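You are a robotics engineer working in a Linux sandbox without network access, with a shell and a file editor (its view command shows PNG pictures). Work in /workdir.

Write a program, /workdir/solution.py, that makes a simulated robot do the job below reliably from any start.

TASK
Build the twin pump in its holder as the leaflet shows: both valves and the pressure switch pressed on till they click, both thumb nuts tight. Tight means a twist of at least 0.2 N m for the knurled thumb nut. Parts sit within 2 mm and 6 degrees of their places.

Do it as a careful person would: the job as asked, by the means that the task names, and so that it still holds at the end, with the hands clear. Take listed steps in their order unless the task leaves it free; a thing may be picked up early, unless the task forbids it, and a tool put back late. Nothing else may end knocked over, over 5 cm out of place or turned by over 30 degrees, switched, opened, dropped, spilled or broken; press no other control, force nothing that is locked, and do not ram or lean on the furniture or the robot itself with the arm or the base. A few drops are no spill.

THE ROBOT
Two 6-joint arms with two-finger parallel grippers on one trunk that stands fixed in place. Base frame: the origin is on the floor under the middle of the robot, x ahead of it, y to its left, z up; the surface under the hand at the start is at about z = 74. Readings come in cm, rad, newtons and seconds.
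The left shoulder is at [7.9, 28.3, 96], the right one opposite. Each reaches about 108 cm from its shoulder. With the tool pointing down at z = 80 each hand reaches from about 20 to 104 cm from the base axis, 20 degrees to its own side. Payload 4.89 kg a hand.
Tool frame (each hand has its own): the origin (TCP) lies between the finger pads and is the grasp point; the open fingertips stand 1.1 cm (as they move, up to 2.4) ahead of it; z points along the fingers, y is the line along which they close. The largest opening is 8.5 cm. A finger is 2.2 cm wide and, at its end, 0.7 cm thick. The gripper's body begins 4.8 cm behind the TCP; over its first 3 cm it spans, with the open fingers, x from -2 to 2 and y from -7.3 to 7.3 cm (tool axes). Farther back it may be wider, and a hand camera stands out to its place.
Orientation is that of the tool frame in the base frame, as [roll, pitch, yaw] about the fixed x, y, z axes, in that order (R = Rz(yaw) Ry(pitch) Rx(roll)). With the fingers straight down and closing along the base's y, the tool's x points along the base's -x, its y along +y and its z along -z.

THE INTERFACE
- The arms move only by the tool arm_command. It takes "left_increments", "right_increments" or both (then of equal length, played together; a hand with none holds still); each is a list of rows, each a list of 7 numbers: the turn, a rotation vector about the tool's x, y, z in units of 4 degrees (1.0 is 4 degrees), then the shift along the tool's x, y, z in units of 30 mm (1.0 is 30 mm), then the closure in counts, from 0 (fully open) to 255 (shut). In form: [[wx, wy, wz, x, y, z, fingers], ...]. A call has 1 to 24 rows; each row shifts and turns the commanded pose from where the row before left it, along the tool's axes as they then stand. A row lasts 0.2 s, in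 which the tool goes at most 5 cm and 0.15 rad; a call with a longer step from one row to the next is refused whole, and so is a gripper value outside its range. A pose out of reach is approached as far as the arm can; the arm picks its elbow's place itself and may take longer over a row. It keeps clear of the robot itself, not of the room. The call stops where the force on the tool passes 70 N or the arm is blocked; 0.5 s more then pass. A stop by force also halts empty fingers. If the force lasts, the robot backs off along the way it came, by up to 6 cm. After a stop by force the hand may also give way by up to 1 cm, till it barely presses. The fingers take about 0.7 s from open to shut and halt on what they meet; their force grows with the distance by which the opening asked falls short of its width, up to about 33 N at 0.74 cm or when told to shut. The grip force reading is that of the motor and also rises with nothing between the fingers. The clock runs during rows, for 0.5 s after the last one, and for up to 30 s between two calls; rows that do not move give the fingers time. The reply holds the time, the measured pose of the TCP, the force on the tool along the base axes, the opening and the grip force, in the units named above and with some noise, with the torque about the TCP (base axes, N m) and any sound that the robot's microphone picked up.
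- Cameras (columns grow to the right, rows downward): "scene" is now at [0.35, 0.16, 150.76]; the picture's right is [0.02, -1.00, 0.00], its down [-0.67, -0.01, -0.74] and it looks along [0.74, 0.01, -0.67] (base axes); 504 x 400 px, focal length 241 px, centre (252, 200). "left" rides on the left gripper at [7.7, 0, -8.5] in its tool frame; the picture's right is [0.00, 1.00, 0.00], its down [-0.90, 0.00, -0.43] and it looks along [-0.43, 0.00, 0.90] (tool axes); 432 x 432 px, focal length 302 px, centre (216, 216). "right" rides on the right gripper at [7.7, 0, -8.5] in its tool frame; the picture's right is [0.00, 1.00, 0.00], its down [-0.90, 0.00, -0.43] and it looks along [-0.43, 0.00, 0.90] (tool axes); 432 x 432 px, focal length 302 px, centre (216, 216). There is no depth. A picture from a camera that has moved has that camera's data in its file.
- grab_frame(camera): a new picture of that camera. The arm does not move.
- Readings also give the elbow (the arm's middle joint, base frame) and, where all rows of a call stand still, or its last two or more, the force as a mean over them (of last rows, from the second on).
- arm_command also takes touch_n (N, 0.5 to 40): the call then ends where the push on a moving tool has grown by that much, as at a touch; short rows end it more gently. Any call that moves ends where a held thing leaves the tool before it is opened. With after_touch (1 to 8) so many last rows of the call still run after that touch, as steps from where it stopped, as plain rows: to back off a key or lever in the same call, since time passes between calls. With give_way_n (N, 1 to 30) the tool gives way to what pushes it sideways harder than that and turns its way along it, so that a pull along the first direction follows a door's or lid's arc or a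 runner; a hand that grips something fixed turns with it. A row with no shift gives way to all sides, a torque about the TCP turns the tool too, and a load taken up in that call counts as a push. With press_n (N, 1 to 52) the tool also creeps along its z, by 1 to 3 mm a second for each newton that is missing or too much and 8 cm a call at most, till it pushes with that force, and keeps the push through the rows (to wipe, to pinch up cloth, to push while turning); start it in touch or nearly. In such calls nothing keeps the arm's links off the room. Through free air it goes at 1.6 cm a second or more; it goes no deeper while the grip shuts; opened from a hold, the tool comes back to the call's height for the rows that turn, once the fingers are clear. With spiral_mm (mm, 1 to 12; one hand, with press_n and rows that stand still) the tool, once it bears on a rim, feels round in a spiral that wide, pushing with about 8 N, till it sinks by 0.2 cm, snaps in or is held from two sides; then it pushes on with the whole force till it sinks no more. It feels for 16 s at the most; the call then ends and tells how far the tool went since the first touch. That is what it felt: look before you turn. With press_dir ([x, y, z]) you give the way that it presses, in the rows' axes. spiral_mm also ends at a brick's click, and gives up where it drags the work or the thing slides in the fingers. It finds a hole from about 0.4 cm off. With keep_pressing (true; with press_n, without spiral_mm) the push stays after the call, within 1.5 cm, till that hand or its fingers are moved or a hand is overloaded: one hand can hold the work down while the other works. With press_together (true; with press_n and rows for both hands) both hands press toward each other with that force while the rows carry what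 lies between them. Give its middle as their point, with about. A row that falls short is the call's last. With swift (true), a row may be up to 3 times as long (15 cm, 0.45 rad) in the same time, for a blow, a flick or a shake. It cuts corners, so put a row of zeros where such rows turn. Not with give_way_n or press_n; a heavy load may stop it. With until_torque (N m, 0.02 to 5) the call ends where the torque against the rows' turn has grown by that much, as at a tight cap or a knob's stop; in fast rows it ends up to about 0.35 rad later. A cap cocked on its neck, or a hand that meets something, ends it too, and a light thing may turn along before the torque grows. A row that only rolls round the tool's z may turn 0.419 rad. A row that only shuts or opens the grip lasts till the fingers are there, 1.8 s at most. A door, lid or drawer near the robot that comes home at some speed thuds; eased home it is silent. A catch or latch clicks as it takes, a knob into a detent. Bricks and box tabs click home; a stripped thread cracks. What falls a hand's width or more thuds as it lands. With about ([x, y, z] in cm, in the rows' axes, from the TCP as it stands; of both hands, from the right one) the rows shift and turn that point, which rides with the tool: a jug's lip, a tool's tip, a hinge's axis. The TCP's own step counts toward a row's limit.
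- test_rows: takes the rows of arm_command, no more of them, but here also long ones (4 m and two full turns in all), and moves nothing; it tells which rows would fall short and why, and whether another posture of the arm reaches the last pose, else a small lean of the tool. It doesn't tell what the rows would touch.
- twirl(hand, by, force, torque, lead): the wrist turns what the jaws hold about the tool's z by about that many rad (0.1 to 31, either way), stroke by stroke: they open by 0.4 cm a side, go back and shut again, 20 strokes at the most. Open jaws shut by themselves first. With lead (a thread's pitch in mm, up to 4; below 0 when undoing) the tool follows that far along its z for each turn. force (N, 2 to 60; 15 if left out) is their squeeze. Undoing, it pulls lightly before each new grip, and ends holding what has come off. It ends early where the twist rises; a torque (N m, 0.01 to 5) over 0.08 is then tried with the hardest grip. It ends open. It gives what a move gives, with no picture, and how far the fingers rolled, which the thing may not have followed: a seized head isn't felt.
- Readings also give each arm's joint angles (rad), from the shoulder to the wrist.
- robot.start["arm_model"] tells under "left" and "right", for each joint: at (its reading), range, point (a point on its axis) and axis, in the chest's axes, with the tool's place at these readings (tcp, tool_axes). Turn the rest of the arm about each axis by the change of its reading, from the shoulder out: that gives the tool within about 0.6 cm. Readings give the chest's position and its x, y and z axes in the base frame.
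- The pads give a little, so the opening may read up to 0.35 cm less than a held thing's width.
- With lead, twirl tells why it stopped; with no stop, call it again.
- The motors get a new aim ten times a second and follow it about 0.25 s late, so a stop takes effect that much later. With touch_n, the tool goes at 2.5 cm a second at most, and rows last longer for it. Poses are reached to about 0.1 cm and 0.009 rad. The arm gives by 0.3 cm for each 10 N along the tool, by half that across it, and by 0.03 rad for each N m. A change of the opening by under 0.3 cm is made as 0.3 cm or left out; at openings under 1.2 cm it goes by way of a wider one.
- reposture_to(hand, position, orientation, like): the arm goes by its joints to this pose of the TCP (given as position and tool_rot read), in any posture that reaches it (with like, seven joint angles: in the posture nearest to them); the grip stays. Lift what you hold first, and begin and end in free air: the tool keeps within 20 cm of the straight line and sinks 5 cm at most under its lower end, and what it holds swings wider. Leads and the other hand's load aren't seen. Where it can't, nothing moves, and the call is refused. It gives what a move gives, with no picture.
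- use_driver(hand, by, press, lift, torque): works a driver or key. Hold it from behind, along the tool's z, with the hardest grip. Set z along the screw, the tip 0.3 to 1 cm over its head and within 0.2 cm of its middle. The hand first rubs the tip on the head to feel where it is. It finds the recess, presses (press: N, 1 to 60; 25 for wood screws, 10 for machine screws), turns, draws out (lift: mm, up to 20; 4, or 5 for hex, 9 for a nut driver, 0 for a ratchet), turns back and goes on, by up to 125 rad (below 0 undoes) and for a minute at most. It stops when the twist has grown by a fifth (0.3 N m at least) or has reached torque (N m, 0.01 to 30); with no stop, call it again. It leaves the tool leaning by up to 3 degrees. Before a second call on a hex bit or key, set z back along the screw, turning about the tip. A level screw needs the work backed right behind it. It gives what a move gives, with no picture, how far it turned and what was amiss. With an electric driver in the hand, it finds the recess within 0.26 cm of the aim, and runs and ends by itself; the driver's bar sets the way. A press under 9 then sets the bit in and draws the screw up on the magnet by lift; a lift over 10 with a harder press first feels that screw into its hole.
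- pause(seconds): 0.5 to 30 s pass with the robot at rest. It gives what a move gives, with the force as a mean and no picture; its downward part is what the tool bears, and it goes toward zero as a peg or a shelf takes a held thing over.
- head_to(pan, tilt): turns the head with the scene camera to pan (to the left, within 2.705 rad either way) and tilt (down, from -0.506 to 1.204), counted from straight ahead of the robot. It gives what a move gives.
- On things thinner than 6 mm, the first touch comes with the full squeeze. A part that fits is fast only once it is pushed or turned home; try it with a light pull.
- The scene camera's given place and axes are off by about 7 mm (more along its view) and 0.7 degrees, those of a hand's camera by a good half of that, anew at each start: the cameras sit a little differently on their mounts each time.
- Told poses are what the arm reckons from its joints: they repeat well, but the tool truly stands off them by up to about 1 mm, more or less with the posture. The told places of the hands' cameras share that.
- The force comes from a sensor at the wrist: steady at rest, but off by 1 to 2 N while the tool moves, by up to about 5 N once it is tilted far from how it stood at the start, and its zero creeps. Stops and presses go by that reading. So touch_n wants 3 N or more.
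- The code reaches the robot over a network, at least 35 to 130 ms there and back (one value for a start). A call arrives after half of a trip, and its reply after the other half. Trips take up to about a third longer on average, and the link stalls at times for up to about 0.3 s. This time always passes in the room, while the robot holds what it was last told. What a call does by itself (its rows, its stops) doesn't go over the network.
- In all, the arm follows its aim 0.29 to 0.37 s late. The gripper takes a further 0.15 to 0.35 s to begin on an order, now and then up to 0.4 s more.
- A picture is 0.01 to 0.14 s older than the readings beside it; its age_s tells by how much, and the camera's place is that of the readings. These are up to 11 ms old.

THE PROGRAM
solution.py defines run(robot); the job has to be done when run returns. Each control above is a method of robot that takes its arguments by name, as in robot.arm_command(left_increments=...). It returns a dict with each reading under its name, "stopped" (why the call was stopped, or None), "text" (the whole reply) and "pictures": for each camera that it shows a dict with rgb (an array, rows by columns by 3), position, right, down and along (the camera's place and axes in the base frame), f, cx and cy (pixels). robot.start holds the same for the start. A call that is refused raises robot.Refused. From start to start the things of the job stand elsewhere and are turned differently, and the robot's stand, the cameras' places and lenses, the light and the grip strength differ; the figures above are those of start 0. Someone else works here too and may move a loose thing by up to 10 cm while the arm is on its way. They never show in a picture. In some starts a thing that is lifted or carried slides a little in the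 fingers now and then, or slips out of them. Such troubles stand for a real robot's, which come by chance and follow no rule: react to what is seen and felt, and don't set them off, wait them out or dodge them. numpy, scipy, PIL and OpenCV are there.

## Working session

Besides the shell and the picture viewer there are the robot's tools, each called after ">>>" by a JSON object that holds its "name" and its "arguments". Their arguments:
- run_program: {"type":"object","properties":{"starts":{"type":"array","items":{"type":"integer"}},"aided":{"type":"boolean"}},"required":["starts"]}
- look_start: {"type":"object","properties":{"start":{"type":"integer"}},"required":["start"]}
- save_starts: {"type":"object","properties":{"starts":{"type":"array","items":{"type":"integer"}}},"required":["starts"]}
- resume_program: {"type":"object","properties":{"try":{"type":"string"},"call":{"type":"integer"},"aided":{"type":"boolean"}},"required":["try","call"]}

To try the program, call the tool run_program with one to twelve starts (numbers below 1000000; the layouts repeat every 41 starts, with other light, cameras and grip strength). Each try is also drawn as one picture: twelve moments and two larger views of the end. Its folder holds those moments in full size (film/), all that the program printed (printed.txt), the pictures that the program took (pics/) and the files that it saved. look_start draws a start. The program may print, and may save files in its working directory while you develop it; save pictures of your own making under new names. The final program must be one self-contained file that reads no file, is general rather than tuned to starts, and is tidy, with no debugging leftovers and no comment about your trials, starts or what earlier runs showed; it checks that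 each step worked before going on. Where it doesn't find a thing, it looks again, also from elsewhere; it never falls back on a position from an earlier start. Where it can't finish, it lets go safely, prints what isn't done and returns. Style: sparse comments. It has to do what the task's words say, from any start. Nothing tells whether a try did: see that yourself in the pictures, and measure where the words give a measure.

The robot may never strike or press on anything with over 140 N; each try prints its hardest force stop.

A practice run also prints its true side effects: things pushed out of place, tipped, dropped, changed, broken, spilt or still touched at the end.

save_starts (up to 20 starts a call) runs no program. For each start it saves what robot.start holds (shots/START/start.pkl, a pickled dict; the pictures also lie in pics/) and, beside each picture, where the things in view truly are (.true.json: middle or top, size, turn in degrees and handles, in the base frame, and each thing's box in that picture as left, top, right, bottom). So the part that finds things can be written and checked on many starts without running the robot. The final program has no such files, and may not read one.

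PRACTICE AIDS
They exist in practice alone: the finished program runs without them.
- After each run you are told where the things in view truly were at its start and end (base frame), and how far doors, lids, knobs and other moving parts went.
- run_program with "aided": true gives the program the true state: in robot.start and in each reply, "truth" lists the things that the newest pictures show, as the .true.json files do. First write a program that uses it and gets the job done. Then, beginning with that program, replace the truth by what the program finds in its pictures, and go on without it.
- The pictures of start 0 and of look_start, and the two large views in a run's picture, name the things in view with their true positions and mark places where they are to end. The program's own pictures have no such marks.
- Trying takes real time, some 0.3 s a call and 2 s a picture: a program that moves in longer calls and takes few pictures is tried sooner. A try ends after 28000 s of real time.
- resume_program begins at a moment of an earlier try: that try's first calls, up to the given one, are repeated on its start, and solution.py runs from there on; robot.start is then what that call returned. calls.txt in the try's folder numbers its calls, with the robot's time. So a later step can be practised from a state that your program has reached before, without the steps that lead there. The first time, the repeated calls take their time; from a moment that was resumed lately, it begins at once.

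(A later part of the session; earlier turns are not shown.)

```bash
cd /workdir && cat src/s1*.py src/s2*.py
```

```text
"""Builds the twin pump in its holder. Lengths are in cm, angles in rad, poses are 4x4 matrices."""
from contextlib import suppress
from dataclasses import dataclass
from functools import cached_property, lru_cache
from itertools import product

import cv2
import numpy as np
from numpy import pi, radians
from numpy.linalg import inv, norm
from scipy.ndimage import gaussian_filter, gaussian_filter1d
from scipy.spatial.transform import Rotation

TABLE = 74.0
X, Y, Z = np.eye(3)


# ---------------------------------------------------------------- geometry

def shift(x=0.0, y=0.0, z=0.0):
    pose = np.eye(4)
    pose[:3, 3] = x, y, z
    return pose


def turn(vector):
    pose = np.eye(4)
    pose[:3, :3] = cv2.Rodrigues(np.asarray(vector, float))[0]
    return pose


def turned(pose, vector, about):
    return shift(*about) @ turn(vector) @ shift(*-np.asarray(about)) @ pose


def rotation_of(pose):
    return Rotation.from_matrix(pose[:3, :3]).as_rotvec()


def apply(pose, points):
    return np.asarray(points, float) @ pose[:3, :3].T + pose[:3, 3]


def unit(v):
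    return v / np.maximum(norm(v, axis=-1, keepdims=True), 1e-9)


def wrap(angle, period=2 * pi):
    return (angle + period / 2) % period - period / 2


def yaw_of(pose):
    return np.arctan2(pose[1, 0], pose[0, 0])


def tilt_of(pose):
    return np.arccos(np.clip(pose[2, 2], -1, 1))


def levelled(pose, z=None):
    return shift(*pose[:2, 3], pose[2, 3] if z is None else z) @ turn(yaw_of(pose) * Z)


@dataclass
class Slab:
    """An upright prism whose plan is a rectangle (half sides hx, hy) grown by r."""
    r: float
    z0: float
    z1: float
    x: float = 0.0
    y: float = 0.0
    hx: float = 0.0
    hy: float = 0.0

    def plan_distance(self, p):
        a, b = abs(p[..., 0] - self.x) - self.hx, abs(p[..., 1] - self.y) - self.hy
        return corner_distance(a, b) - self.r

    def distance(self, p):
        return corner_distance(self.plan_distance(p), np.maximum(self.z0 - p[..., 2], p[..., 2] - self.z1))

    def outline(self, z):
        """Evenly spaced points round the slab at height z, and their outward normals."""
        quarter = np.linspace(0, pi / 2, 25)
        angle = np.concatenate([quarter + k * pi / 2 for k in range(4)] + [[0]])
        signs = np.vstack([np.repeat([[1, 1], [-1, 1], [-1, -1], [1, -1]], 25, 0), [1, 1]])
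        normal = np.stack([np.cos(angle), np.sin(angle)], 1)
        path = signs * [self.hx, self.hy] + self.r * normal + [self.x, self.y]
        run = np.append(0, np.cumsum(norm(np.diff(path, axis=0), axis=1)))
        count = int(15 * np.sqrt(run[-1]))
        at = (np.arange(count) + 0.5) * run[-1] / count
        x, y, nx, ny = (np.interp(at, run, column) for column in np.hstack([path, normal]).T)
        return np.stack([x, y, 0 * x + z], 1), np.stack([nx, ny, 0 * x], 1)


def corner_distance(a, b):
    return np.sqrt(np.maximum(a, 0) ** 2 + np.maximum(b, 0) ** 2) + np.minimum(np.maximum(a, b), 0)


def twice(r, z0, z1, x=0.0, y=0.0, **half):
    return [Slab(r, z0, z1, s * x, s * y, **half) for s in (1, -1)]


class Shape:
    """Solid slabs less hollow ones. Marks are flat slabs whose outlines show on a face."""

    def __init__(self, solids, holes=(), marks=()):
        self.solids, self.holes, self.marks = solids, holes, marks
        self.top = max(s.z1 for s in solids)
        self.radius = max(np.hypot(abs(s.x) + s.hx, abs(s.y) + s.hy) + s.r for s in solids)
        self.middle = Z * (self.top + min(s.z0 for s in solids)) / 2
        self.reach = np.hypot(self.radius, self.top - self.middle[2])

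    def distance(self, p):
        d = np.min([s.distance(p) for s in self.solids], 0)
        for hole in self.holes:
            d = np.maximum(d, -np.maximum(hole.plan_distance(p), np.maximum(hole.z0 - p[..., 2], p[..., 2] - hole.z1) - 0.1))
        return d

    def hides(self, points, eye):
        ray = eye - points
        far = np.minimum(norm(ray, axis=1), norm(points - self.middle, axis=1) + self.reach)
        steps = 0.1 + far[:, None, None] * np.linspace(0, 1, 40)[:, None] ** 1.5
        return (self.distance(points[:, None] + steps * unit(ray)[:, None]) < -0.02).any(1)

    @cached_property
    def rims(self):
        """Rows of point and tangent along the level edges."""
        rows = []
        for slabs, outward in ((self.solids, 1), (self.holes, -1), (self.marks, 0)):
            for slab, up in product(slabs, (1, -1)):
                p, n = slab.outline(slab.z1 if up > 0 else slab.z0)
                side, face = 0.05 * outward * n, 0.03 * up * Z
                keep = (self.distance(p - side + face) > 0) & (self.distance(p - side - face) < 0)
                if outward:
                    keep &= self.distance(p + side - face) > 0
                rows.append(np.column_stack([p, np.cross(Z, n)])[keep])
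        return np.vstack(rows)

    def edges(self, eye):
        """Points and tangents of the edges that show from eye."""
        rows = [self.rims]
        for s in self.solids:
            if s.hx == s.hy == 0 and s.z1 - s.z0 > 0.3 and s.plan_distance(eye) > 1:
                dx, dy = eye[0] - s.x, eye[1] - s.y
                angles = np.arctan2(dy, dx) + np.array([1, -1]) * np.arccos(s.r / np.hypot(dx, dy))
                heights = np.linspace(s.z0 + 0.1, s.z1 - 0.1, int(7 * np.sqrt(s.z1 - s.z0)))
                rows.append([[s.x + s.r * np.cos(a), s.y + s.r * np.sin(a), z, *Z] for a in angles for z in heights])
        rows = np.vstack(rows)
        rows = rows[~self.hides(rows[:, :3], eye)]
        return rows[:, :3], rows[:, 3:]

    def surface(self, step):
        """Points on the outside, about step apart."""
        found = []
        for s in self.solids:
            w, d = s.hx + s.r, s.hy + s.r
            spans = (s.x - w, s.x + w), (s.y - d, s.y + d), (s.z0, s.z1)
            grid = np.meshgrid(*(np.linspace(a, b, int(np.ceil((b - a) / step)) + 1) for a, b in spans))
            p = np.stack(grid, -1).reshape(-1, 3)
            core = np.clip(p, [s.x - s.hx, s.y - s.hy, s.z0], [s.x + s.hx, s.y + s.hy, s.z1])
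            p = core + unit(p - core) * np.minimum(norm(p - core, axis=1, keepdims=True), s.r)
            found.append(p[abs(self.distance(p)) < 0.01])
        return np.vstack(found)

    @cached_property
    def skin(self):
        return self.surface(np.clip(self.radius / 6, 0.2, 1.1))

    @cached_property
    def hulls(self):
        return [np.vstack([s.outline(s.z0)[0], s.outline(s.z1)[0]]) for s in self.solids]

    @cached_property
    def fine_skin(self):
        return self.surface(0.13)


class Relief:
    """The height of everything on the table, as a map."""
    CORNER, SIZE = np.array([25.0, -70.0]), np.array([100.0, 140.0])

    def __init__(self, things, ground, cell=0.1):
        self.cell, self.grown = cell, {}
        size = np.round(self.SIZE / cell).astype(int)
        self.map = cv2.resize(ground, tuple(size[::-1]), interpolation=cv2.INTER_NEAREST)
        for thing in things:
            points = apply(thing.pose, thing.kind.shape.fine_skin)
            np.maximum.at(self.map, self.cells(points), points[:, 2].astype(np.float32))

    def cells(self, points):
        index = ((points[..., :2] - self.CORNER) / self.cell).astype(int).clip(0, np.subtract(self.map.shape, 1))
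        return index[..., 0], index[..., 1]

    def over(self, points, margin):
        """How high the points are over whatever lies within margin of them."""
        if margin not in self.grown:
            size = 2 * int(round(margin / self.cell)) + 1
            self.grown[margin] = cv2.dilate(self.map, cv2.getStructuringElement(cv2.MORPH_ELLIPSE, (size, size)))
        return points[..., 2] - self.grown[margin][self.cells(points)]

    def gap(self, points, margin):
        return self.over(points, margin).min()

    def blocks(self, point, eye):
        return self.gap(point + np.linspace(2.0, 16, 30)[:, None] * unit(eye - point), 0.5) < 0


# ---------------------------------------------------------------- the parts

SHAFT, STUD = 2.8, 6.78


@dataclass
class Grip:
    width: float
    level: float             # height of the place gripped
    depth: float             # how far the fingertips pass that place
    x: float = 0.0
    swing: tuple = (0, 0, 0)  # turns the closing line from the part's y


LENGTHWISE, BY_FACES = (0, 0, pi / 2), (pi / 2, 0, 0)


@dataclass(eq=False)
class Kind:
    """A part. Its frame has the origin under its middle, z up and x along its length."""
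    name: str
    count: int
    tones: tuple
    shape: Shape
    face: float        # height of the face that shows most from above
    grips: list = ()   # the first serves for fitting

    @property
    def round(self):
        return self.shape.radius < 3


HOLDER = Kind('holder', 1, ('white', 'grey'), Shape(
    [Slab(0.4, 0, 0.78, hx=7.95, hy=3.16), Slab(0.4, 0.78, 4.22, hx=5.11, hy=2.555)],
    twice(2.135, 0.9, 4.22, SHAFT)), 1.2)
BOARD = Kind('seal board', 1, ('wood', 'white'), Shape(
    [Slab(0.4, 0, 1.0, hx=9.1, hy=4.8)]), 1.0)
MOTOR = Kind('motor unit', 1, ('black',), Shape(
    [Slab(2.58, 5.9, 6.4, hx=5.15), *twice(1.85, 0, 5.9, SHAFT), *twice(0.6, 6.4, 6.55, SHAFT),
     *twice(0.25, 6.55, 7.9, SHAFT), *twice(0.3, 6.4, 13.9, STUD)]), 6.4,
    [Grip(5.2, 6.15, 0.85), Grip(5.2, 6.15, 0.85, SHAFT), Grip(3.7, 2.5, 0.8, SHAFT, LENGTHWISE)])
HUB = Kind('drive hub', 2, ('yellow',), Shape(
    [Slab(0.98, 0, 0.9), Slab(0.5, 0.9, 1.7)], [Slab(0.26, 0, 1.7)]), 0.9,
    [Grip(2.0, 0.55, 0.35)])
BEARING = Kind('bearing', 2, ('red', 'white', 'grey'), Shape(
    [Slab(1.27, 0, 0.8)], [Slab(0.53, 0, 0.8)], [Slab(0.74, 0, 0.8), Slab(1.07, 0, 0.8)]), 0.8,
    [Grip(2.56, 0.45, 0.3)])
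WOBBLE = Kind('wobble plate', 2, ('white',), Shape(
    [Slab(1.79, 0, 1.25)], [Slab(1.35, 0, 0.6)]), 1.25,
    [Grip(3.55, 0.7, 0.4)])
HOUSING = Kind('drive housing', 1, ('black',), Shape(
    [*twice(2.69, 0, 3.6, SHAFT), *twice(0.9, 0, 3.6, STUD), Slab(0, 0, 3.6, hx=6.3, hy=0.6),
     Slab(0, 0, 3.6, hx=1.0, hy=1.5)],
    [*twice(2.35, 2.8, 3.6, SHAFT), *twice(1.95, 0, 2.7, SHAFT), *twice(0.33, 0, 3.6, STUD)]), 3.6,
    [Grip(4.1, 2.7, 0.9), Grip(5.4, 1.8, 0.6, SHAFT), Grip(3.6, 1.8, 0.3, 0, BY_FACES)])
DIAPHRAGM = Kind('diaphragm', 2, ('grey',), Shape(
    [Slab(2.28, 0, 0.4), Slab(0.67, 0.4, 1.2)]), 0.4,
    [Grip(1.35, 0.88, 0.33), Grip(4.56, 0.2, 0.35)])
PLATE = Kind('valve plate', 2, ('blue',), Shape(
    [Slab(2.28, 0, 1.4)], [Slab(0.28, 1.0, 1.4), Slab(1.5, 0, 0.9)]), 1.4,
    [Grip(4.55, 1.0, 0.35), Grip(4.55, 0.7, 0.4)])
VALVE = Kind('umbrella valve', 2, ('red',), Shape(
    [Slab(1.0, 0.42, 0.55), Slab(0.22, 0, 0.42), Slab(0.6, 0.55, 1.5)]), 0.8,
    [Grip(1.2, 1.08, 0.38), Grip(2.04, 0.45, 0.35)])
GASKET = Kind('gasket', 1, ('orange',), Shape(
    [*twice(2.69, 0, 0.4, SHAFT), *twice(0.88, 0, 0.4, STUD), Slab(0, 0, 0.4, hx=6.3, hy=0.4),
     Slab(0, 0, 0.4, hx=1.0, hy=1.0)],
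    [*twice(2.35, 0, 0.4, SHAFT), *twice(0.34, 0, 0.4, STUD)]), 0.4,
    [Grip(1.4, 0.2, 0.35, 0, LENGTHWISE)])
HEAD = Kind('pump head', 1, ('grey',), Shape(
    [*twice(2.7, 0, 2.07, SHAFT), *twice(0.89, 0, 2.2, STUD), Slab(0.95, 0, 3.1), Slab(0, 0, 0.8, hx=6.3, hy=0.6),
     Slab(0, 0, 2.07, hx=1.0, hy=1.2), Slab(0.1, 1.1, 1.9, hx=0.3, hy=3.7)],
    [*twice(0.33, 0, 2.2, STUD), *twice(2.35, 0, 1.4, SHAFT)]), 2.1,
    [Grip(1.92, 2.7, 0.4), Grip(5.4, 1.0, 0.6, SHAFT)])
NUT = Kind('thumb nut', 2, ('yellow',), Shape(
    [Slab(1.27, 0.4, 1.42), Slab(0.7, 0, 0.4)], [Slab(0.31, 0, 1.42)]), 1.4,
    [Grip(2.56, 0.9, 0.45)])
SWITCH = Kind('pressure switch', 1, ('yellow',), Shape(
    [Slab(1.41, 0, 2.08), Slab(0.31, 2.08, 2.5)], [Slab(1.0, 0, 0.8)]), 2.1,
    [Grip(2.8, 1.3, 0.5)])

KINDS = BOARD, MOTOR, HOUSING, HEAD, GASKET, PLATE, DIAPHRAGM, WOBBLE, SWITCH, NUT, BEARING, HUB, VALVE


@dataclass
class Step:
    kind: Kind
    place: float        # along the pump, from its middle
    height: float       # of the part's foot over the table when it is home
    entry: float        # how far above that it first meets the pump
    guide: Kind         # the part that sets its place
    short: float = 0.0  # how far above home the hand gets it without force


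def both(kind, place, *rest):
    return [Step(kind, side * place, *rest) for side in (1, -1)]


STEPS = [Step(MOTOR, 0, 0.78, 3.5, HOLDER),
         *both(HUB, SHAFT, 7.25, 1.45, MOTOR),
         *both(BEARING, SHAFT, 8.15, 0.8, HUB),
         *both(WOBBLE, SHAFT, 8.24, 0.7, BEARING),
         Step(HOUSING, 0, 7.15, 7.55, MOTOR),
         *both(DIAPHRAGM, SHAFT, 9.8, 0.95, HOUSING),
         *both(PLATE, SHAFT, 10.2, 0.8, HOUSING),
         *both(VALVE, SHAFT, 11.2, 0.4, PLATE, 0.1),
         Step(GASKET, 0, 10.75, 3.95, HOUSING, 1.0),
         Step(HEAD, 0, 11.13, 3.55, GASKET),
         *both(NUT, STUD, 13.32, 1.4, HEAD, 0.6),
         Step(SWITCH, 0, 13.3, 0.95, HEAD, 0.1)]


@dataclass(eq=False)
class Thing:
    kind: Kind
    pose: np.ndarray
    score: float = 1.0
    fell: bool = False  # it may lie in any way
    misses: tuple = ()  # tool poses at which taking it failed

    @property
    def middle(self):
        return apply(self.pose, self.kind.shape.middle)


def tip_lead(opening):
    """How far the fingertips stand ahead of the TCP."""
    return float(np.interp(opening, [0, 0.9, 1.8, 3.1, 4.5, 5.8, 7.2, 8.5], [2.39, 2.43, 2.43, 2.34, 2.17, 1.93, 1.58, 1.08]))


@lru_cache(maxsize=None)
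def hand_shape(opening):
    """Pads, finger links, palm, wrist and camera in the tool frame."""
    tip, gap = tip_lead(opening), opening / 2

    def links(hx, y0, y1, z0, z1):
        y1 = min(y1, 7.3)
        return twice(0, z0, z1, y=(y0 + y1) / 2, hx=hx, hy=(y1 - y0) / 2)

    return Shape([*links(1.1, gap, gap + 0.75, tip - 3.8, tip), *links(0.9, gap, gap + 1.4, tip - 4.0, tip - 2.0),
                  *links(1.9, gap, gap + 3.0, tip - 6.0, tip - 4.0), *links(2.0, gap / 2, gap + 4.6, -6.4, tip - 5.8),
                  *links(2.0, 0, gap + 6.2, -9.0, -6.4), Slab(5.3, -20.0, -7.8),
                  Slab(0.5, -13.0, -7.8, x=8.0, hx=1.8, hy=1.8)])


@lru_cache(maxsize=None)
def hand_points(opening):
    """Points on the pads, and on the rest of the hand."""
    solids = hand_shape(opening).solids
    return Shape(solids[:2]).surface(0.4), Shape(solids[2:]).surface(1.1)
```

```bash
cd /workdir && cat src/s3*.py
```

```text
# ---------------------------------------------------------------- pictures

CAMERA, CAMERA_PITCH = np.array([7.7, 0, -8.5]), radians(25.5)


class View:
    """A hand camera's picture, with the poses of the camera and of the tool."""

    def __init__(self, picture, tool, opening, mount):
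        self.rgb, self.f = np.asarray(picture['rgb'], np.uint8), picture['f']
        self.centre = np.array([picture['cx'], picture['cy']]) - 0.5
        self.told = np.eye(4)
        self.told[:3] = np.column_stack([picture['right'], picture['down'], picture['along'], apply(tool, CAMERA)])
        self.tool, self.fingers, self.mount = tool, Shape(hand_shape(round(opening, 1)).solids[:10]), mount

    @property
    def pose(self):
        return self.told @ self.mount

    @property
    def eye(self):
        return self.pose[:3, 3]

    def project(self, points):
        p = apply(inv(self.pose), points)
        return self.centre + self.f * p[..., :2] / np.maximum(p[..., 2:], 0.3)

    @cached_property
    def clear(self):
        """1 where the hand is not in the picture."""
        mask = np.pad(np.ones(np.subtract(self.rgb.shape[:2], 2), np.uint8), 1)
        for s in self.fingers.solids:
            corners = list(product((s.x - s.hx, s.x + s.hx), (s.y - s.hy, s.y + s.hy), (s.z0, s.z1)))
            cv2.fillConvexPoly(mask, cv2.convexHull(self.project(apply(self.tool, corners)).astype(np.int32)), 0)
        return cv2.erode(mask, np.ones((7, 7), np.uint8))

    @cached_property
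    def tones(self):
        """Masks of the colours that the parts have. Brightness counts against the green mat's."""
        hue, sat, val = cv2.split(cv2.cvtColor(cv2.GaussianBlur(self.rgb.astype(np.float32), (0, 0), 0.8), cv2.COLOR_RGB2HSV))
        mat = (hue > 115) & (hue < 178) & (sat > 0.16)
        level = val / (np.median(val[mat & (self.clear > 0)]) if (mat & (self.clear > 0)).any() else 100)
        plain = ~mat & (sat < 0.36)
        return {'mat': mat,
                'red': ((hue < 11) | (hue > 335)) & (sat > 0.36),
                'orange': (hue >= 11) & (hue < 31) & (sat > 0.5),
                'yellow': (hue >= 31) & (hue < 115) & (sat > np.where(hue < 70, 0.42, 0.6)),
                'wood': (hue > 15) & (hue < 115) & (sat < 0.5) & (level > 1),
                'blue': (hue > 200) & (hue < 250) & (sat > 0.4),
                'white': plain & (level > 1.05),
                'grey': plain & (level > 0.5) & (level < 1.6),
                'black': plain & (level < 0.95) | (level < 0.3)}

    def tone(self, names):
        return np.any([self.tones[name] for name in names], 0).astype(np.uint8)

    def beside(self, things):
        """1 where neither the hand nor any of the things is in the picture."""
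        mask = self.clear.copy()
        for thing in things:
            for points in thing.kind.shape.hulls if (thing.middle - self.eye) @ self.pose[:3, 2] > 6 else ():
                cv2.fillConvexPoly(mask, cv2.convexHull(self.project(apply(thing.pose, points)).astype(np.int32)), 0)
        return cv2.erode(mask, np.ones((5, 5), np.uint8))

    @cached_property
    def slopes(self):
        smooth = cv2.GaussianBlur(self.rgb.astype(np.float32), (0, 0), 0.6)
        gx, gy = cv2.Sobel(smooth, -1, 1, 0, scale=1 / 8), cv2.Sobel(smooth, -1, 0, 1, scale=1 / 8)
        xx, yy, xy = (gx * gx).sum(2), (gy * gy).sum(2), (gx * gy).sum(2)
        scale = cv2.dilate(xx + yy, np.ones((3, 3))) + 6 * np.median(xx + yy) + 4
        return np.dstack([xx - yy, 2 * xy]) / scale[..., None]

    def edge_pixels(self, points, tangents):
        at = self.project(points)
        along = unit(self.project(points + 0.01 * tangents) - at)
        return at, along[:, ::-1] * [1, -1]

    def edge_match(self, at, normal):
        """Near 1 where the picture has an edge across normal."""
        field, (nx, ny) = sample(self.slopes, at), normal.T
        return field[..., 0] * (nx * nx - ny * ny) + field[..., 1] * 2 * nx * ny

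    def edge_offsets(self, at, normal, span):
        """Pixels along each normal to the best edge within span, and how clear that edge is."""
        steps = np.arange(-span - 2, span + 2.01, 0.25)
        line = at[:, None] + steps[:, None] * normal[:, None]
        aside = normal[:, None, ::-1] * [1, -1]
        profile = sum(sample(self.rgb, line + k * aside, cv2.INTER_CUBIC).astype(np.float32) for k in (-1, 0, 1))
        slope = norm(gaussian_filter1d(profile, 2, axis=1, order=1), axis=2)
        peak = (slope >= np.roll(slope, 1, 1)) & (slope > np.roll(slope, -1, 1)) & (abs(steps) <= span)
        clarity = np.maximum(self.edge_match(line.swapaxes(0, 1), normal).T, 0) * peak
        best = (clarity * np.sqrt(slope) * np.exp(-(steps / span) ** 2)).argmax(1).clip(1, len(steps) - 2)
        rows = np.arange(len(at))
        a, b, c = (slope[rows, best + k] for k in (-1, 0, 1))
        return steps[best] + np.clip((a - c) / (a - 2 * b + c - 1e-6), -1, 1) / 8, clarity[rows, best]


def sample(image, at, how=cv2.INTER_LINEAR):
    grid = np.ascontiguousarray(at.reshape(len(at), -1, 2), np.float32)
    return cv2.remap(image, grid, None, how).reshape(at.shape[:-1] + image.shape[2:])


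class Sighting:
    """The edges of a shape that one view shows, given the other things that may be in the way."""

    def __init__(self, view, shape, pose, others=(), held=False):
        self.view, self.held = view, held
        self.blocks = [(view.fingers, view.tool)] if held else [(t.kind.shape, t.pose) for t in others]
        points, tangents = shape.edges(apply(inv(pose), view.eye))
        seen = self.shows(apply(pose, points))
        self.points, self.tangents, self.share = points[seen], tangents[seen], seen.sum() / max(len(seen), 1)

    def shows(self, points):
        if not len(points):
            return np.zeros(0, bool)
        frame = np.ones_like(self.view.clear) if self.held else self.view.clear
        seen = sample(frame, self.view.project(points), cv2.INTER_NEAREST) > 0
        for shape, pose in self.blocks:
            local, eye = apply(inv(pose), points), apply(inv(pose), self.view.eye)
            if (norm(np.cross(unit(local - eye), shape.middle - eye), axis=1) < shape.reach)[seen].any():
                seen &= ~shape.hides(local, eye)
        return seen

    def near(self, spot, radius):
        """Keeps only the edges round a spot on the shape."""
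        keep = (norm((self.points - spot)[:, :2], axis=1) < radius) & (self.points[:, 2] > spot[2] - 1.6)
        self.points, self.tangents = self.points[keep], self.tangents[keep]
        return self

    def trace(self, pose):
        """Keeps the edges that the picture has, and moves the points onto them."""
        fitted = refine(slide(pose, [self], 0.15), [self])
        slope, points, offset, weight = self.equations(fitted, 1.5)
        points = apply(inv(pose), points + slope * (offset / (slope ** 2).sum(1))[:, None])
        self.points, self.tangents = points[weight > 0], self.tangents[weight > 0]
        return self

    def pixels(self, pose):
        return self.view.edge_pixels(apply(pose, self.points), self.tangents @ pose[:3, :3].T)

    def equations(self, pose, span):
        """Weighted rows that tie each edge's offset to a shift and a turn about the base origin."""
        at, normal = self.pixels(pose)
        offset, clarity = self.view.edge_offsets(at, normal, span)
        camera, points = self.view.pose, apply(pose, self.points)
        depth = (points - camera[:3, 3]) @ camera[:3, 2]
        slope = np.column_stack([self.view.f * normal, -((at - self.view.centre) * normal).sum(1)])
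        slope = slope @ camera[:3, :3].T / depth[:, None]
        return slope, points, offset, clarity * (clarity > 0.25)


def robust_step(rows, offsets, weights, stiffness, drift, scale):
    """Least squares that discounts outliers, with springs that pull each unknown's drift back."""
    step = np.zeros(rows.shape[1])
    for softness in (4, 2, 1, 1):
        w = weights / (1 + ((offsets - rows @ step) / (scale * softness)) ** 2)
        step = np.linalg.solve(rows.T * w @ rows + np.diag(stiffness), rows.T @ (w * offsets) - stiffness * drift)
    return step


def sightings(kind, pose, views, most=None, **how):
    near = [v for v in views if (abs(v.project(apply(pose, kind.shape.middle)) - v.centre) < 1.1 * v.centre).all()]
    found = [Sighting(view, kind.shape, pose, **how) for view in near[:most]]
    return [s for s in found if s.share > 0.3 and len(s.points) > 8]


def slide(pose, seen, span, yaws=(0.0,), heights=(0.0,), ticks=21):
    """The level shift within span, the turn and the lift at which the edges match best."""
    shifts = np.unique(np.linspace(-span, span, ticks))
    moves = np.array(list(product(shifts, shifts, heights)))
    tried = []
    for yaw in yaws:
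        start, total = turned(pose, yaw * Z, pose[:3, 3]), 0
        for s in seen:
            at = s.view.project(apply(start, s.points) + moves[:, None])
            total = total + s.view.edge_match(at, s.pixels(start)[1]).sum(1)
        tried.append((total.max(), shift(*moves[total.argmax()]) @ start))
    return max(tried, key=lambda entry: entry[0])[1]


PLUMB = 0.02, 0.02, 1, 0.01, 0.01, 0.01
FLAT = 1, 1, 1e-4, 1e-5, 1e-5, 0.2
PARALLEL = 1, 1, 1, 1e-5, 1e-5, 1e-5
UPRIGHT = 1, 1, 1, 1e-5, 1e-5, 0.2
LOOSE = 1, 1, 1, 0.5, 0.5, 0.5


def refine(pose, seen, play=FLAT, spans=(2, 1.5, 1.5)):
    """Moves a pose until its edges lie on those of the pictures. play: how free each shift and turn is."""
    drift = np.zeros(6)
    for span in spans:
        slope, points, offsets, weights = (np.concatenate(c) for c in zip(*(s.equations(pose, span) for s in seen)))
        pivot = points.mean(0)
        rows = np.hstack([slope, np.cross(points - pivot, slope)])
        step = robust_step(rows, offsets, weights, 1 / np.square(play), drift, max(0.35, span / 5))
        pose, drift = shift(*step[:3]) @ turned(pose, step[3:], pivot), drift + step
    return pose


def edge_score(pose, seen):
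    found = [s.view.edge_offsets(*s.pixels(pose), 1.5) for s in seen]
    offsets, clarity = (np.concatenate(c) for c in zip(*found))
    return np.mean(np.minimum(clarity / 0.5, 1) * np.exp(-(offsets / 1.2) ** 2))


def tone_score(kind, pose, seen):
    hits = []
    for s in seen:
        skin = kind.shape.skin[::1 + len(kind.shape.skin) // 150]
        points = apply(pose, skin[~kind.shape.hides(skin, apply(inv(pose), s.view.eye))])
        tone = cv2.dilate(s.view.tone(kind.tones), np.ones((3, 3), np.uint8))
        hits.append(sample(tone, s.view.project(points))[s.shows(points)])
    return np.concatenate([*hits, [0]]).mean()


def calibrate(mount, views, holder):
    """Corrects a camera's mount in place from several views of the holder, and returns the holder's pose."""
    seen = sightings(HOLDER, holder, views)
    guides = [refine(slide(holder, [s], 2.2, ticks=41), [s], (1, 1, 0.5, 1e-5, 1e-5, 0.1)) for s in seen]
    guides = [(s.pixels(guide)[0], edge_score(guide, [s]) ** 4) for s, guide in zip(seen, guides)]
    drift, play = np.zeros(9), np.array([0.5] * 3 + [0.01] * 3 + [1, 1, 0.1])
    for span in (10, 10, 5, 4, 3, 3, 2, 2, 1.5, 1.5):
        stack = []
        for s, (target, trust) in zip(seen, guides):
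            slope, points, offsets, weights = s.equations(holder, span)
            if span == 10:
                at, normal = s.pixels(holder)
                offsets, weights = ((target - at) * normal).sum(1), np.full(len(at), trust)
            axes = s.view.pose[:3, :3]
            rows = [-slope @ axes, -np.cross(points - s.view.eye, slope) @ axes,
                    slope[:, :2], np.cross(points - holder[:3, 3], slope)[:, 2:]]
            stack.append((np.hstack(rows), offsets, weights))
        step = robust_step(*(np.concatenate(c) for c in zip(*stack)), 1 / play ** 2, drift, max(0.35, span / 5))
        mount[:] = mount @ shift(*step[:3]) @ turn(step[3:6])
        holder, drift = shift(*step[6:8]) @ holder @ turn(step[8] * Z), drift + step
    return holder, edge_score(holder, seen)


def blobs(kind, views, centre, span, foot, most):
    """Upright poses, best first, at which the views show a patch of the kind's colour and plan."""
    cell = 0.25
    grid = np.mgrid[-span[0]:span[0]:cell, -span[1]:span[1]:cell, 0:1][..., 0].transpose(1, 2, 0)
    grid = grid + [*centre[:2], foot + kind.face]
    votes = looks = 0
    for view in views:
        at = view.project(grid)
        votes = votes + sample((view.tone(kind.tones) * view.clear).astype(np.float32), at)
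        looks = looks + sample(view.clear.astype(np.float32), at)
    mosaic = votes / np.maximum(looks, 1)
    half = int((kind.shape.radius + 1) / cell)
    patch = np.mgrid[-half:half + 1, -half:half + 1, 0:1][..., 0].transpose(1, 2, 0) * cell
    yaws = [0.0] if kind.round else np.arange(0, pi, radians(5))
    replies = []
    for yaw in yaws:
        local = apply(turn(-yaw * Z), patch)
        gap = np.min([s.plan_distance(local) for s in kind.shape.solids if s.z1 > kind.face - 0.5], 0)
        inside, ring = gap < 0, (gap > 0.3) & (gap < 1)
        for hole in kind.shape.holes:
            inside &= (hole.plan_distance(local) > 0) | (hole.z0 > 0) | (hole.z1 < 0.7 * kind.face)
        replies.append(cv2.filter2D(mosaic, -1, (inside / inside.sum() - 0.8 * ring / ring.sum()).astype(np.float32)))
    best, which = np.max(replies, 0), np.argmax(replies, 0)
    poses = []
    while len(poses) < most and best.max() > 0.12:
        at = np.unravel_index(best.argmax(), best.shape)
        poses.append(shift(*grid[at][:2], foot) @ turn(yaws[which[at]] * Z))
        best[norm(grid - grid[at], axis=2) < min(1.6 * kind.shape.radius, 2.5)] = 0
    return poses


def rated(kind, pose, seen):
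    return Thing(kind, pose, edge_score(pose, seen) * min(1, tone_score(kind, pose, seen) / 0.6) if seen else 0.0)


def standing(kind, pose, views, others=(), span=0.8):
    """Fits the kind near a pose, keeping its height and tilt."""
    near = sorted(views, key=lambda view: norm(view.eye - pose[:3, 3]))
    seen = sorted(sightings(kind, pose, near, 7, others=others), key=lambda s: -s.share)[:4]
    if seen:
        yaws = [0.0] if kind.round else radians(np.arange(-6, 7, 1.5))
        pose = refine(slide(pose, seen, span, yaws), seen, spans=(2.5, 1.5))
    return rated(kind, pose, seen)


def overlap(a, b):
    if BOARD in (a.kind, b.kind) and a.kind is not b.kind:
        return False
    small, large = sorted((a, b), key=lambda t: t.kind.shape.radius)
    local = apply(inv(large.pose), small.middle)
    solids = large.kind.shape.solids[large.kind is HOLDER:]
    return min(s.plan_distance(local) for s in solids) < min(small.kind.shape.radius / 2, 1)


def find_things(views, centre, span, known):
    """The things in an area that are not among the known ones."""
    found = []
    for small in (False, True):
        options, blocks = [], [t for t in known + found if t.kind.shape.top > 3]
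        missing = {k: k.count - sum(t.kind is k for t in known) for k in KINDS if k.round == small}
        for kind in (k for k in missing if missing[k] > 0):
            for foot in {GASKET: (1.7, 0), VALVE: (0, 0.65)}.get(kind, (0,)):
                poses = blobs(kind, views, centre, span, TABLE + foot, 8 if small else 3)
                options += [standing(kind, pose, views, blocks) for pose in poses]
        for thing in sorted(options, key=lambda t: -t.score):
            enough = 0.25 if thing.kind is VALVE else 0.42 if small else 0.33
            if thing.score > enough and missing[thing.kind] and not any(overlap(thing, t) for t in known + found):
                found.append(thing)
                missing[thing.kind] -= 1
    return found


def ground_heights(views, things):
    """A map of the table in which all else, such as the leaflet, rises steeply from its near edge."""
    grid = np.mgrid[0.25:Relief.SIZE[0]:0.5, 0.25:Relief.SIZE[1]:0.5, 0:1][..., 0].transpose(1, 2, 0) + [*Relief.CORNER, TABLE]
    votes = 0
    for view in views:
        votes = votes + sample(view.beside(things) * np.where(view.tones['mat'], -2, 1).astype(np.float32), view.project(grid))
    foreign = cv2.morphologyEx((votes > 0.5).astype(np.uint8), cv2.MORPH_OPEN, np.ones((15, 15), np.uint8))
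    run = np.zeros(foreign.shape, np.float32)
    for row in range(1, len(run)):
        run[row] = (run[row - 1] + 0.5) * foreign[row]
    return TABLE + np.minimum(1.75 * run + foreign, 27).astype(np.float32)


def lumps(kind, views, centre, span, others, relief, most=1):
    """Places in space, best first, where the views agree on a lump of the kind's colour."""
    cell = max(0.3, span / 70)
    grid = np.mgrid[-span:span:cell, -span:span:cell, 0.2:16 if span < 20 else 3:cell].transpose(1, 2, 3, 0) + [*centre[:2], TABLE]
    alike = [t for t in others if {*t.kind.tones, *kind.tones} <= {'white', 'grey', 'black', 'wood', *kind.tones}
             and ({'white', 'grey', 'black'} & {*kind.tones} or {*t.kind.tones} & {*kind.tones})]
    votes = looks = 0
    for view in views:
        at, free = view.project(grid), view.beside(alike).astype(np.float32)
        votes = votes + sample(view.tone(kind.tones) * (0.7 * free + 0.3 * view.clear).astype(np.float32), at)
        looks = looks + sample(view.clear.astype(np.float32), at)
    share = (votes / np.maximum(looks, 1.5)) ** 3 * (relief.over(grid, 0.1) > 0)
    size = min(kind.shape.radius, 2) / cell
    reply = gaussian_filter(share, size / 2, mode='constant') - gaussian_filter(share, 1.2 * size, mode='constant')
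    places = []
    while len(places) < most and reply.max() > 0.03:
        places.append(grid[np.unravel_index(reply.argmax(), reply.shape)])
        reply[norm(grid[..., :2] - places[-1][:2], axis=-1) < 1.5 * kind.shape.radius] = 0
    return places


def tumbled(kind, place, views, others):
    """Fits of the kind at a place, begun from all the ways it can lie."""
    if kind.round:
        ways = [(tilt, yaw) for tilt in radians(np.arange(0, 181, 30))
                for yaw in np.linspace(0, 2 * pi, max(1, int(12 * np.sin(tilt))), endpoint=False)]
    else:
        ways = list(product(radians([0, 60, 90, 120, 180, 240, 270, 300]), radians(np.arange(0, 180, 12))))
    poses = [shift(*place) @ turn(yaw * Z) @ turn(tilt * X) @ shift(*-kind.shape.middle) for tilt, yaw in ways]
    for spans, keep in (((10, 7, 5), 14), ((5, 3, 2), 5)):
        fits = [free_fit(kind, pose, views, others if keep < 10 else (), spans) for pose in poses]
        poses = [pose for _, pose in sorted(fits, key=lambda fit: -fit[0])[:keep]]
    return poses


def free_fit(kind, pose, views, others, spans):
    """Fits all edges in all ways; returns how much speaks for the pose, and the pose."""
    seen = sightings(kind, pose, views, others=others)
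    if not seen:
        return -np.inf, pose
    pose = refine(pose, seen, LOOSE, spans)
    return (rated(kind, pose, seen).score - 0.3) * sum(len(s.points) for s in seen), pose


def recognise(guess, views, others, relief):
    """The thing's pose from close views, however it lies; None if it is not there."""
    kind = guess.kind

    def best_of(starts):
        return max((free_fit(kind, start, views, others, (3, 2, 1.5, 1.5)) for start in starts), key=lambda fit: fit[0])[1]

    pose, seen = guess.pose, sightings(kind, guess.pose, views, others=others)
    if seen:
        yaws = [0.0] if kind.round else radians(np.arange(-4.5, 5, 1.5))
        pose = best_of(slide(pose, seen, 0.8, yaws, heights) for heights in np.linspace(-0.9, 0.9, 15).reshape(5, 3))
    thing = rated(kind, pose, sightings(kind, pose, views, others=others))
    if thing.score < 0.58 or guess.fell or tilt_of(pose) > radians(8):
        for place in lumps(kind, views, guess.middle, kind.shape.radius + 2.5, others, relief):
            pose = best_of([pose, *tumbled(kind, place, views, others)])
        if kind in (BEARING, GASKET) and pose[2, 2] < 0:
            pose = pose @ turned(np.eye(4), pi * X, kind.shape.middle)
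        thing = rated(kind, pose, sightings(kind, pose, views, others=others))
    if thing.score < 0.42:
        return None
    if tilt_of(pose) < radians(4.5 if kind.round else 1.5):
        thing.pose = levelled(pose @ shift(*kind.shape.middle)) @ shift(*-kind.shape.middle)
        if abs(pose[2, 3] - TABLE) < 0.28:
            thing.pose[2, 3] = TABLE
    return thing
```

```bash
cd /workdir && cat src/s4*.py
```

```text
# ---------------------------------------------------------------- the arms

DOWN = np.diag([-1.0, 1, -1, 1])
OPEN = 8.5


class Setback(Exception):
    """Something went wrong that another go may mend."""


class Unfinished(Exception):
    """The job cannot be finished."""


def tool_at(point, yaw, pitch=0.0):
    """Fingers down; at yaw 0 the camera is on the robot's side, and pitch leans the fingers away from it."""
    return shift(*point) @ turn(yaw * Z) @ turn(-pitch * Y) @ DOWN


def looking_at(point, distance, pitch, yaw):
    """The tool pose whose camera sees a point from pitch off the vertical, clear of the fingers."""
    pose = tool_at(point + distance * apply(turn(yaw * Z) @ turn(-pitch * Y), Z), yaw, pitch - CAMERA_PITCH + radians(6))
    return pose @ shift(*-CAMERA)


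def yaw_and_lean(pose):
    quat = Rotation.from_matrix((pose @ DOWN)[:3, :3]).as_quat()
    yaw = 2 * np.arctan2(quat[2], quat[3])
    return yaw, rotation_of(turn(-yaw * Z) @ pose @ DOWN)


class Arm:
    def __init__(self, robot, hand):
        self.robot, self.hand = robot, hand
        self.side = 1 if hand == 'left' else -1
        self.shoulder = np.array([6, 42 * self.side, 96])
        self.mount, self.offset = np.eye(4), np.zeros(3)  # corrections to the told places of camera and tool
        self.load = self.hold = self.sight = None  # the held thing, its pose in the tool frame, and its looks there
        self.clicked = False
        self.read(robot.start)
        self.aim, self.opening = self.pose, OPEN

    def read(self, reply):
        self.pose = shift(*reply[self.hand + '_position'] + self.offset)
        self.pose[:3, :3] = Rotation.from_euler('xyz', reply[self.hand + '_tool_rot']).as_matrix()
        self.width = reply[self.hand + '_grip_width']
        self.force = np.array(reply.get(self.hand + '_mean force', reply[self.hand + '_wrist_force']))
        self.stopped = reply.get('stopped') or ''
        self.clicked |= any(sound in str(reply.get('heard')) for sound in ('snap', 'click'))

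    def joints(self, pose):
        """The heading of the arm's plane, the two wrist joints, and how far the arm is stretched."""
        wrist = pose[:3, 3] - 24.2 * pose[:3, 2]
        dx, dy, _ = wrist - self.shoulder
        heading = np.arctan2(dy, dx) + self.side * np.arcsin(min(1, 13.4 / np.hypot(dx, dy)))
        ahead, across = turn(heading * Z)[:3, :2].T
        inner = wrist - 10 * unit(np.cross(pose[:3, 2], across))
        return heading, wrist, inner, np.hypot((inner - self.shoulder) @ ahead, inner[2] - self.shoulder[2])

    def roll(self, pose):
        return wrap(yaw_and_lean(pose)[0] - self.joints(pose)[0])

    def reaches(self, pose):
        return 22 < self.joints(pose)[3] < 80.8 and abs(self.roll(pose)) < radians(155) and self.side * pose[1, 3] > -24

    def bulk(self, pose, opening):
        """Points on the pads, and on the rest of the hand and under the wrist."""
        pads, body = hand_points(round(opening, 1))
        heading, wrist, inner, _ = self.joints(pose)
        outward = self.side * turn(heading * Z)[:3, 1]
        hubs = np.array([wrist, inner, inner + 7 * outward, inner + 14 * outward])
        belly = np.array([(x, y, -6) for x in (-4, -2, 0, 2, 4) for y in (-4, -2, 0, 2, 4)])
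        return apply(pose, pads), np.vstack([apply(pose, body), (hubs[:, None] + belly).reshape(-1, 3)])

    def play(self, poses, **options):
        """Goes through the poses, a row each; returns why it stopped, if it did."""
        closure = float(np.clip(round(255 * (1 - self.opening / OPEN)), 0, 255))
        for first in range(0, len(poses), 24):
            rows = []
            for pose in poses[first:first + 24]:
                step, self.aim = inv(self.aim) @ pose, pose
                rows.append([*map(float, np.degrees(rotation_of(step)) / 4), *map(float, step[:3, 3] / 3), closure])
            self.read(self.robot.arm_command(**{self.hand + '_increments': rows}, **options))
            if self.stopped or norm(self.aim[:3, 3] - self.pose[:3, 3]) > 1.5:
                self.aim = self.pose
            if self.load and ('left the tool' in self.stopped or self.width < self.opening + 0.25):
                self.let_go().fell = True
                raise Setback('it slipped out of the fingers')
            if self.stopped:
                return self.stopped
        return ''

    def let_go(self):
        thing, self.load = self.load, None
        thing.pose = self.pose @ self.hold
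        return thing

    def line(self, start, goal, step):
        """Poses from start to goal that turn the way the wrist can."""
        (yaw0, lean0), (yaw1, lean1) = yaw_and_lean(start), yaw_and_lean(goal)
        sweep = self.roll(goal) + self.joints(goal)[0] - self.roll(start) - self.joints(start)[0]
        sweep = wrap(yaw1 - yaw0) if abs(wrap(sweep)) < 0.2 else sweep
        way = goal[:3, 3] - start[:3, 3]
        count = int(np.ceil(max(norm(way) / step, np.hypot(sweep, norm(lean1 - lean0)) / 0.13, 0.01)))
        return [shift(*start[:3, 3] + t * way) @ turn((yaw0 + t * sweep) * Z) @ turn(lean0 + t * (lean1 - lean0)) @ DOWN
                for t in np.arange(1, count + 1) / count]

    def within_reach(self, pose):
        while self.joints(pose)[3] > 81.0:
            pose = shift(*0.2 * unit((self.shoulder - pose[:3, 3])[:2])) @ pose
        return pose

    def follow(self, corners, step):
        poses = [self.aim]
        for corner in corners:
            poses += self.line(poses[-1], self.within_reach(corner), step)
        if self.play(poses[1:] + poses[-1:]):
            raise Setback('the arm was stopped on its way')

    def move(self, goal, step=2.0):
        self.follow([goal], step)

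    def rise(self, height, step=1.5):
        self.move(shift(z=height) @ self.aim, step)

    def travel(self, goal, relief):
        """Goes to a pose, over whatever stands in the way."""
        path = [self.aim] + self.line(self.aim, goal, 1.8)
        if self.load:  # parts are carried low
            path[1:-1] = [shift(z=min(self.aim[2, 3], goal[2, 3]) - pose[2, 3]) @ pose for pose in path[1:-1]]
        heights = []
        for pose in path:
            points = [*self.bulk(pose, self.width), *self.bulk(pose, max(self.opening, 0))]
            if self.load:
                points.append(apply(pose @ self.hold, self.load.kind.shape.skin))
            heights.append(pose[2, 3] + max(0, 1.6 - relief.gap(np.vstack(points), 1.5)))
        heights = np.minimum(np.maximum.accumulate(heights), np.maximum.accumulate(heights[::-1])[::-1])
        near = np.abs(np.subtract.outer(*[np.arange(len(path))] * 2))
        heights = np.max(heights - 1.8 * np.maximum(near - 1, 0), 1)
        path = [shift(z=z - pose[2, 3]) @ pose for pose, z in zip(path, heights)]
        self.follow([path[0], *path[:-1:2], path[-1], path[-1], goal], 4.0)
        self.correct(goal, 0.2)

    def correct(self, goal, tolerance):
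        """Nudges the aim until the measured pose is the goal."""
        for _ in range(3):
            error = inv(self.pose) @ goal
            if abs(error[:2, 3]).max() < tolerance and abs(error[2, 3]) < 0.2 and norm(rotation_of(error)) < tolerance / 8:
                break
            self.move(self.aim @ error)
        self.aim = goal if norm(goal[:3, 3] - self.pose[:3, 3]) < 0.3 else self.pose

    def feel(self, goal, force, step=0.25):
        """Goes toward a pose until it touches; returns whether it did."""
        poses = self.line(self.aim, goal, step)
        start, way = self.aim, goal[:3, 3] - self.aim[:3, 3]
        stopped = self.play(poses + poses[-1:], touch_n=force)
        if stopped:
            self.aim = shift(*unit(way) * ((self.pose - start)[:3, 3] @ unit(way)) - way) @ goal
        return bool(stopped)

    def grip(self, opening):
        self.opening = opening
        self.play([self.aim])

    def press(self, force, **options):
        """Pushes along the tool, then eases off; returns why the push stopped, if it did."""
        stopped = self.play([self.aim] * 12, press_n=force, **options)
        sag = 0.05 * max(self.force[2], 0)
        self.aim = self.pose @ shift(z=sag)
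        self.play([self.aim @ shift(z=-sag)])
        return stopped

    def click(self, forces):
        """Presses harder each time; returns whether something clicked."""
        for force in forces:
            if not self.clicked:
                self.press(force)
        return self.clicked

    def view(self):
        picture = self.robot.grab_frame(camera=self.hand)['pictures'][self.hand]
        return View(picture, self.pose, self.width, self.mount)

    def take(self, thing, planned):
        """Notes how a thing sits in the shut fingers while it still rests where it lay."""
        x, _, z = apply(inv(self.pose) @ planned, 2 * Z) - 2 * Z
        x *= thing.kind not in (HOUSING, GASKET)  # their waists settle on the pads
        self.load, self.hold, self.sight = thing, shift(x, 0, z) @ inv(planned) @ thing.pose, None
        pose = self.pose @ self.hold
        for sight in sightings(thing.kind, pose, [self.view()], held=True):
            self.sight = sight if len(sight.trace(pose).points) > 15 else None

    def check_hold(self):
        """Looks how far the held thing has slid in the fingers since."""
        if not self.sight:
            return
        self.sight.view, seen, before = self.view(), [self.sight], self.pose @ self.hold
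        pose = refine(slide(before, seen, 0, heights=np.arange(-1, 0.5, 0.04)), seen, PLUMB)
        if edge_score(pose, seen) < 0.3:
            raise Setback('it has turned in the fingers')
        if abs(pose - before)[2, 3] > 0.1 and edge_score(pose, seen) > edge_score(before, seen) + 0.15:
            self.hold = inv(self.pose) @ shift(z=(pose - before)[2, 3]) @ before
```

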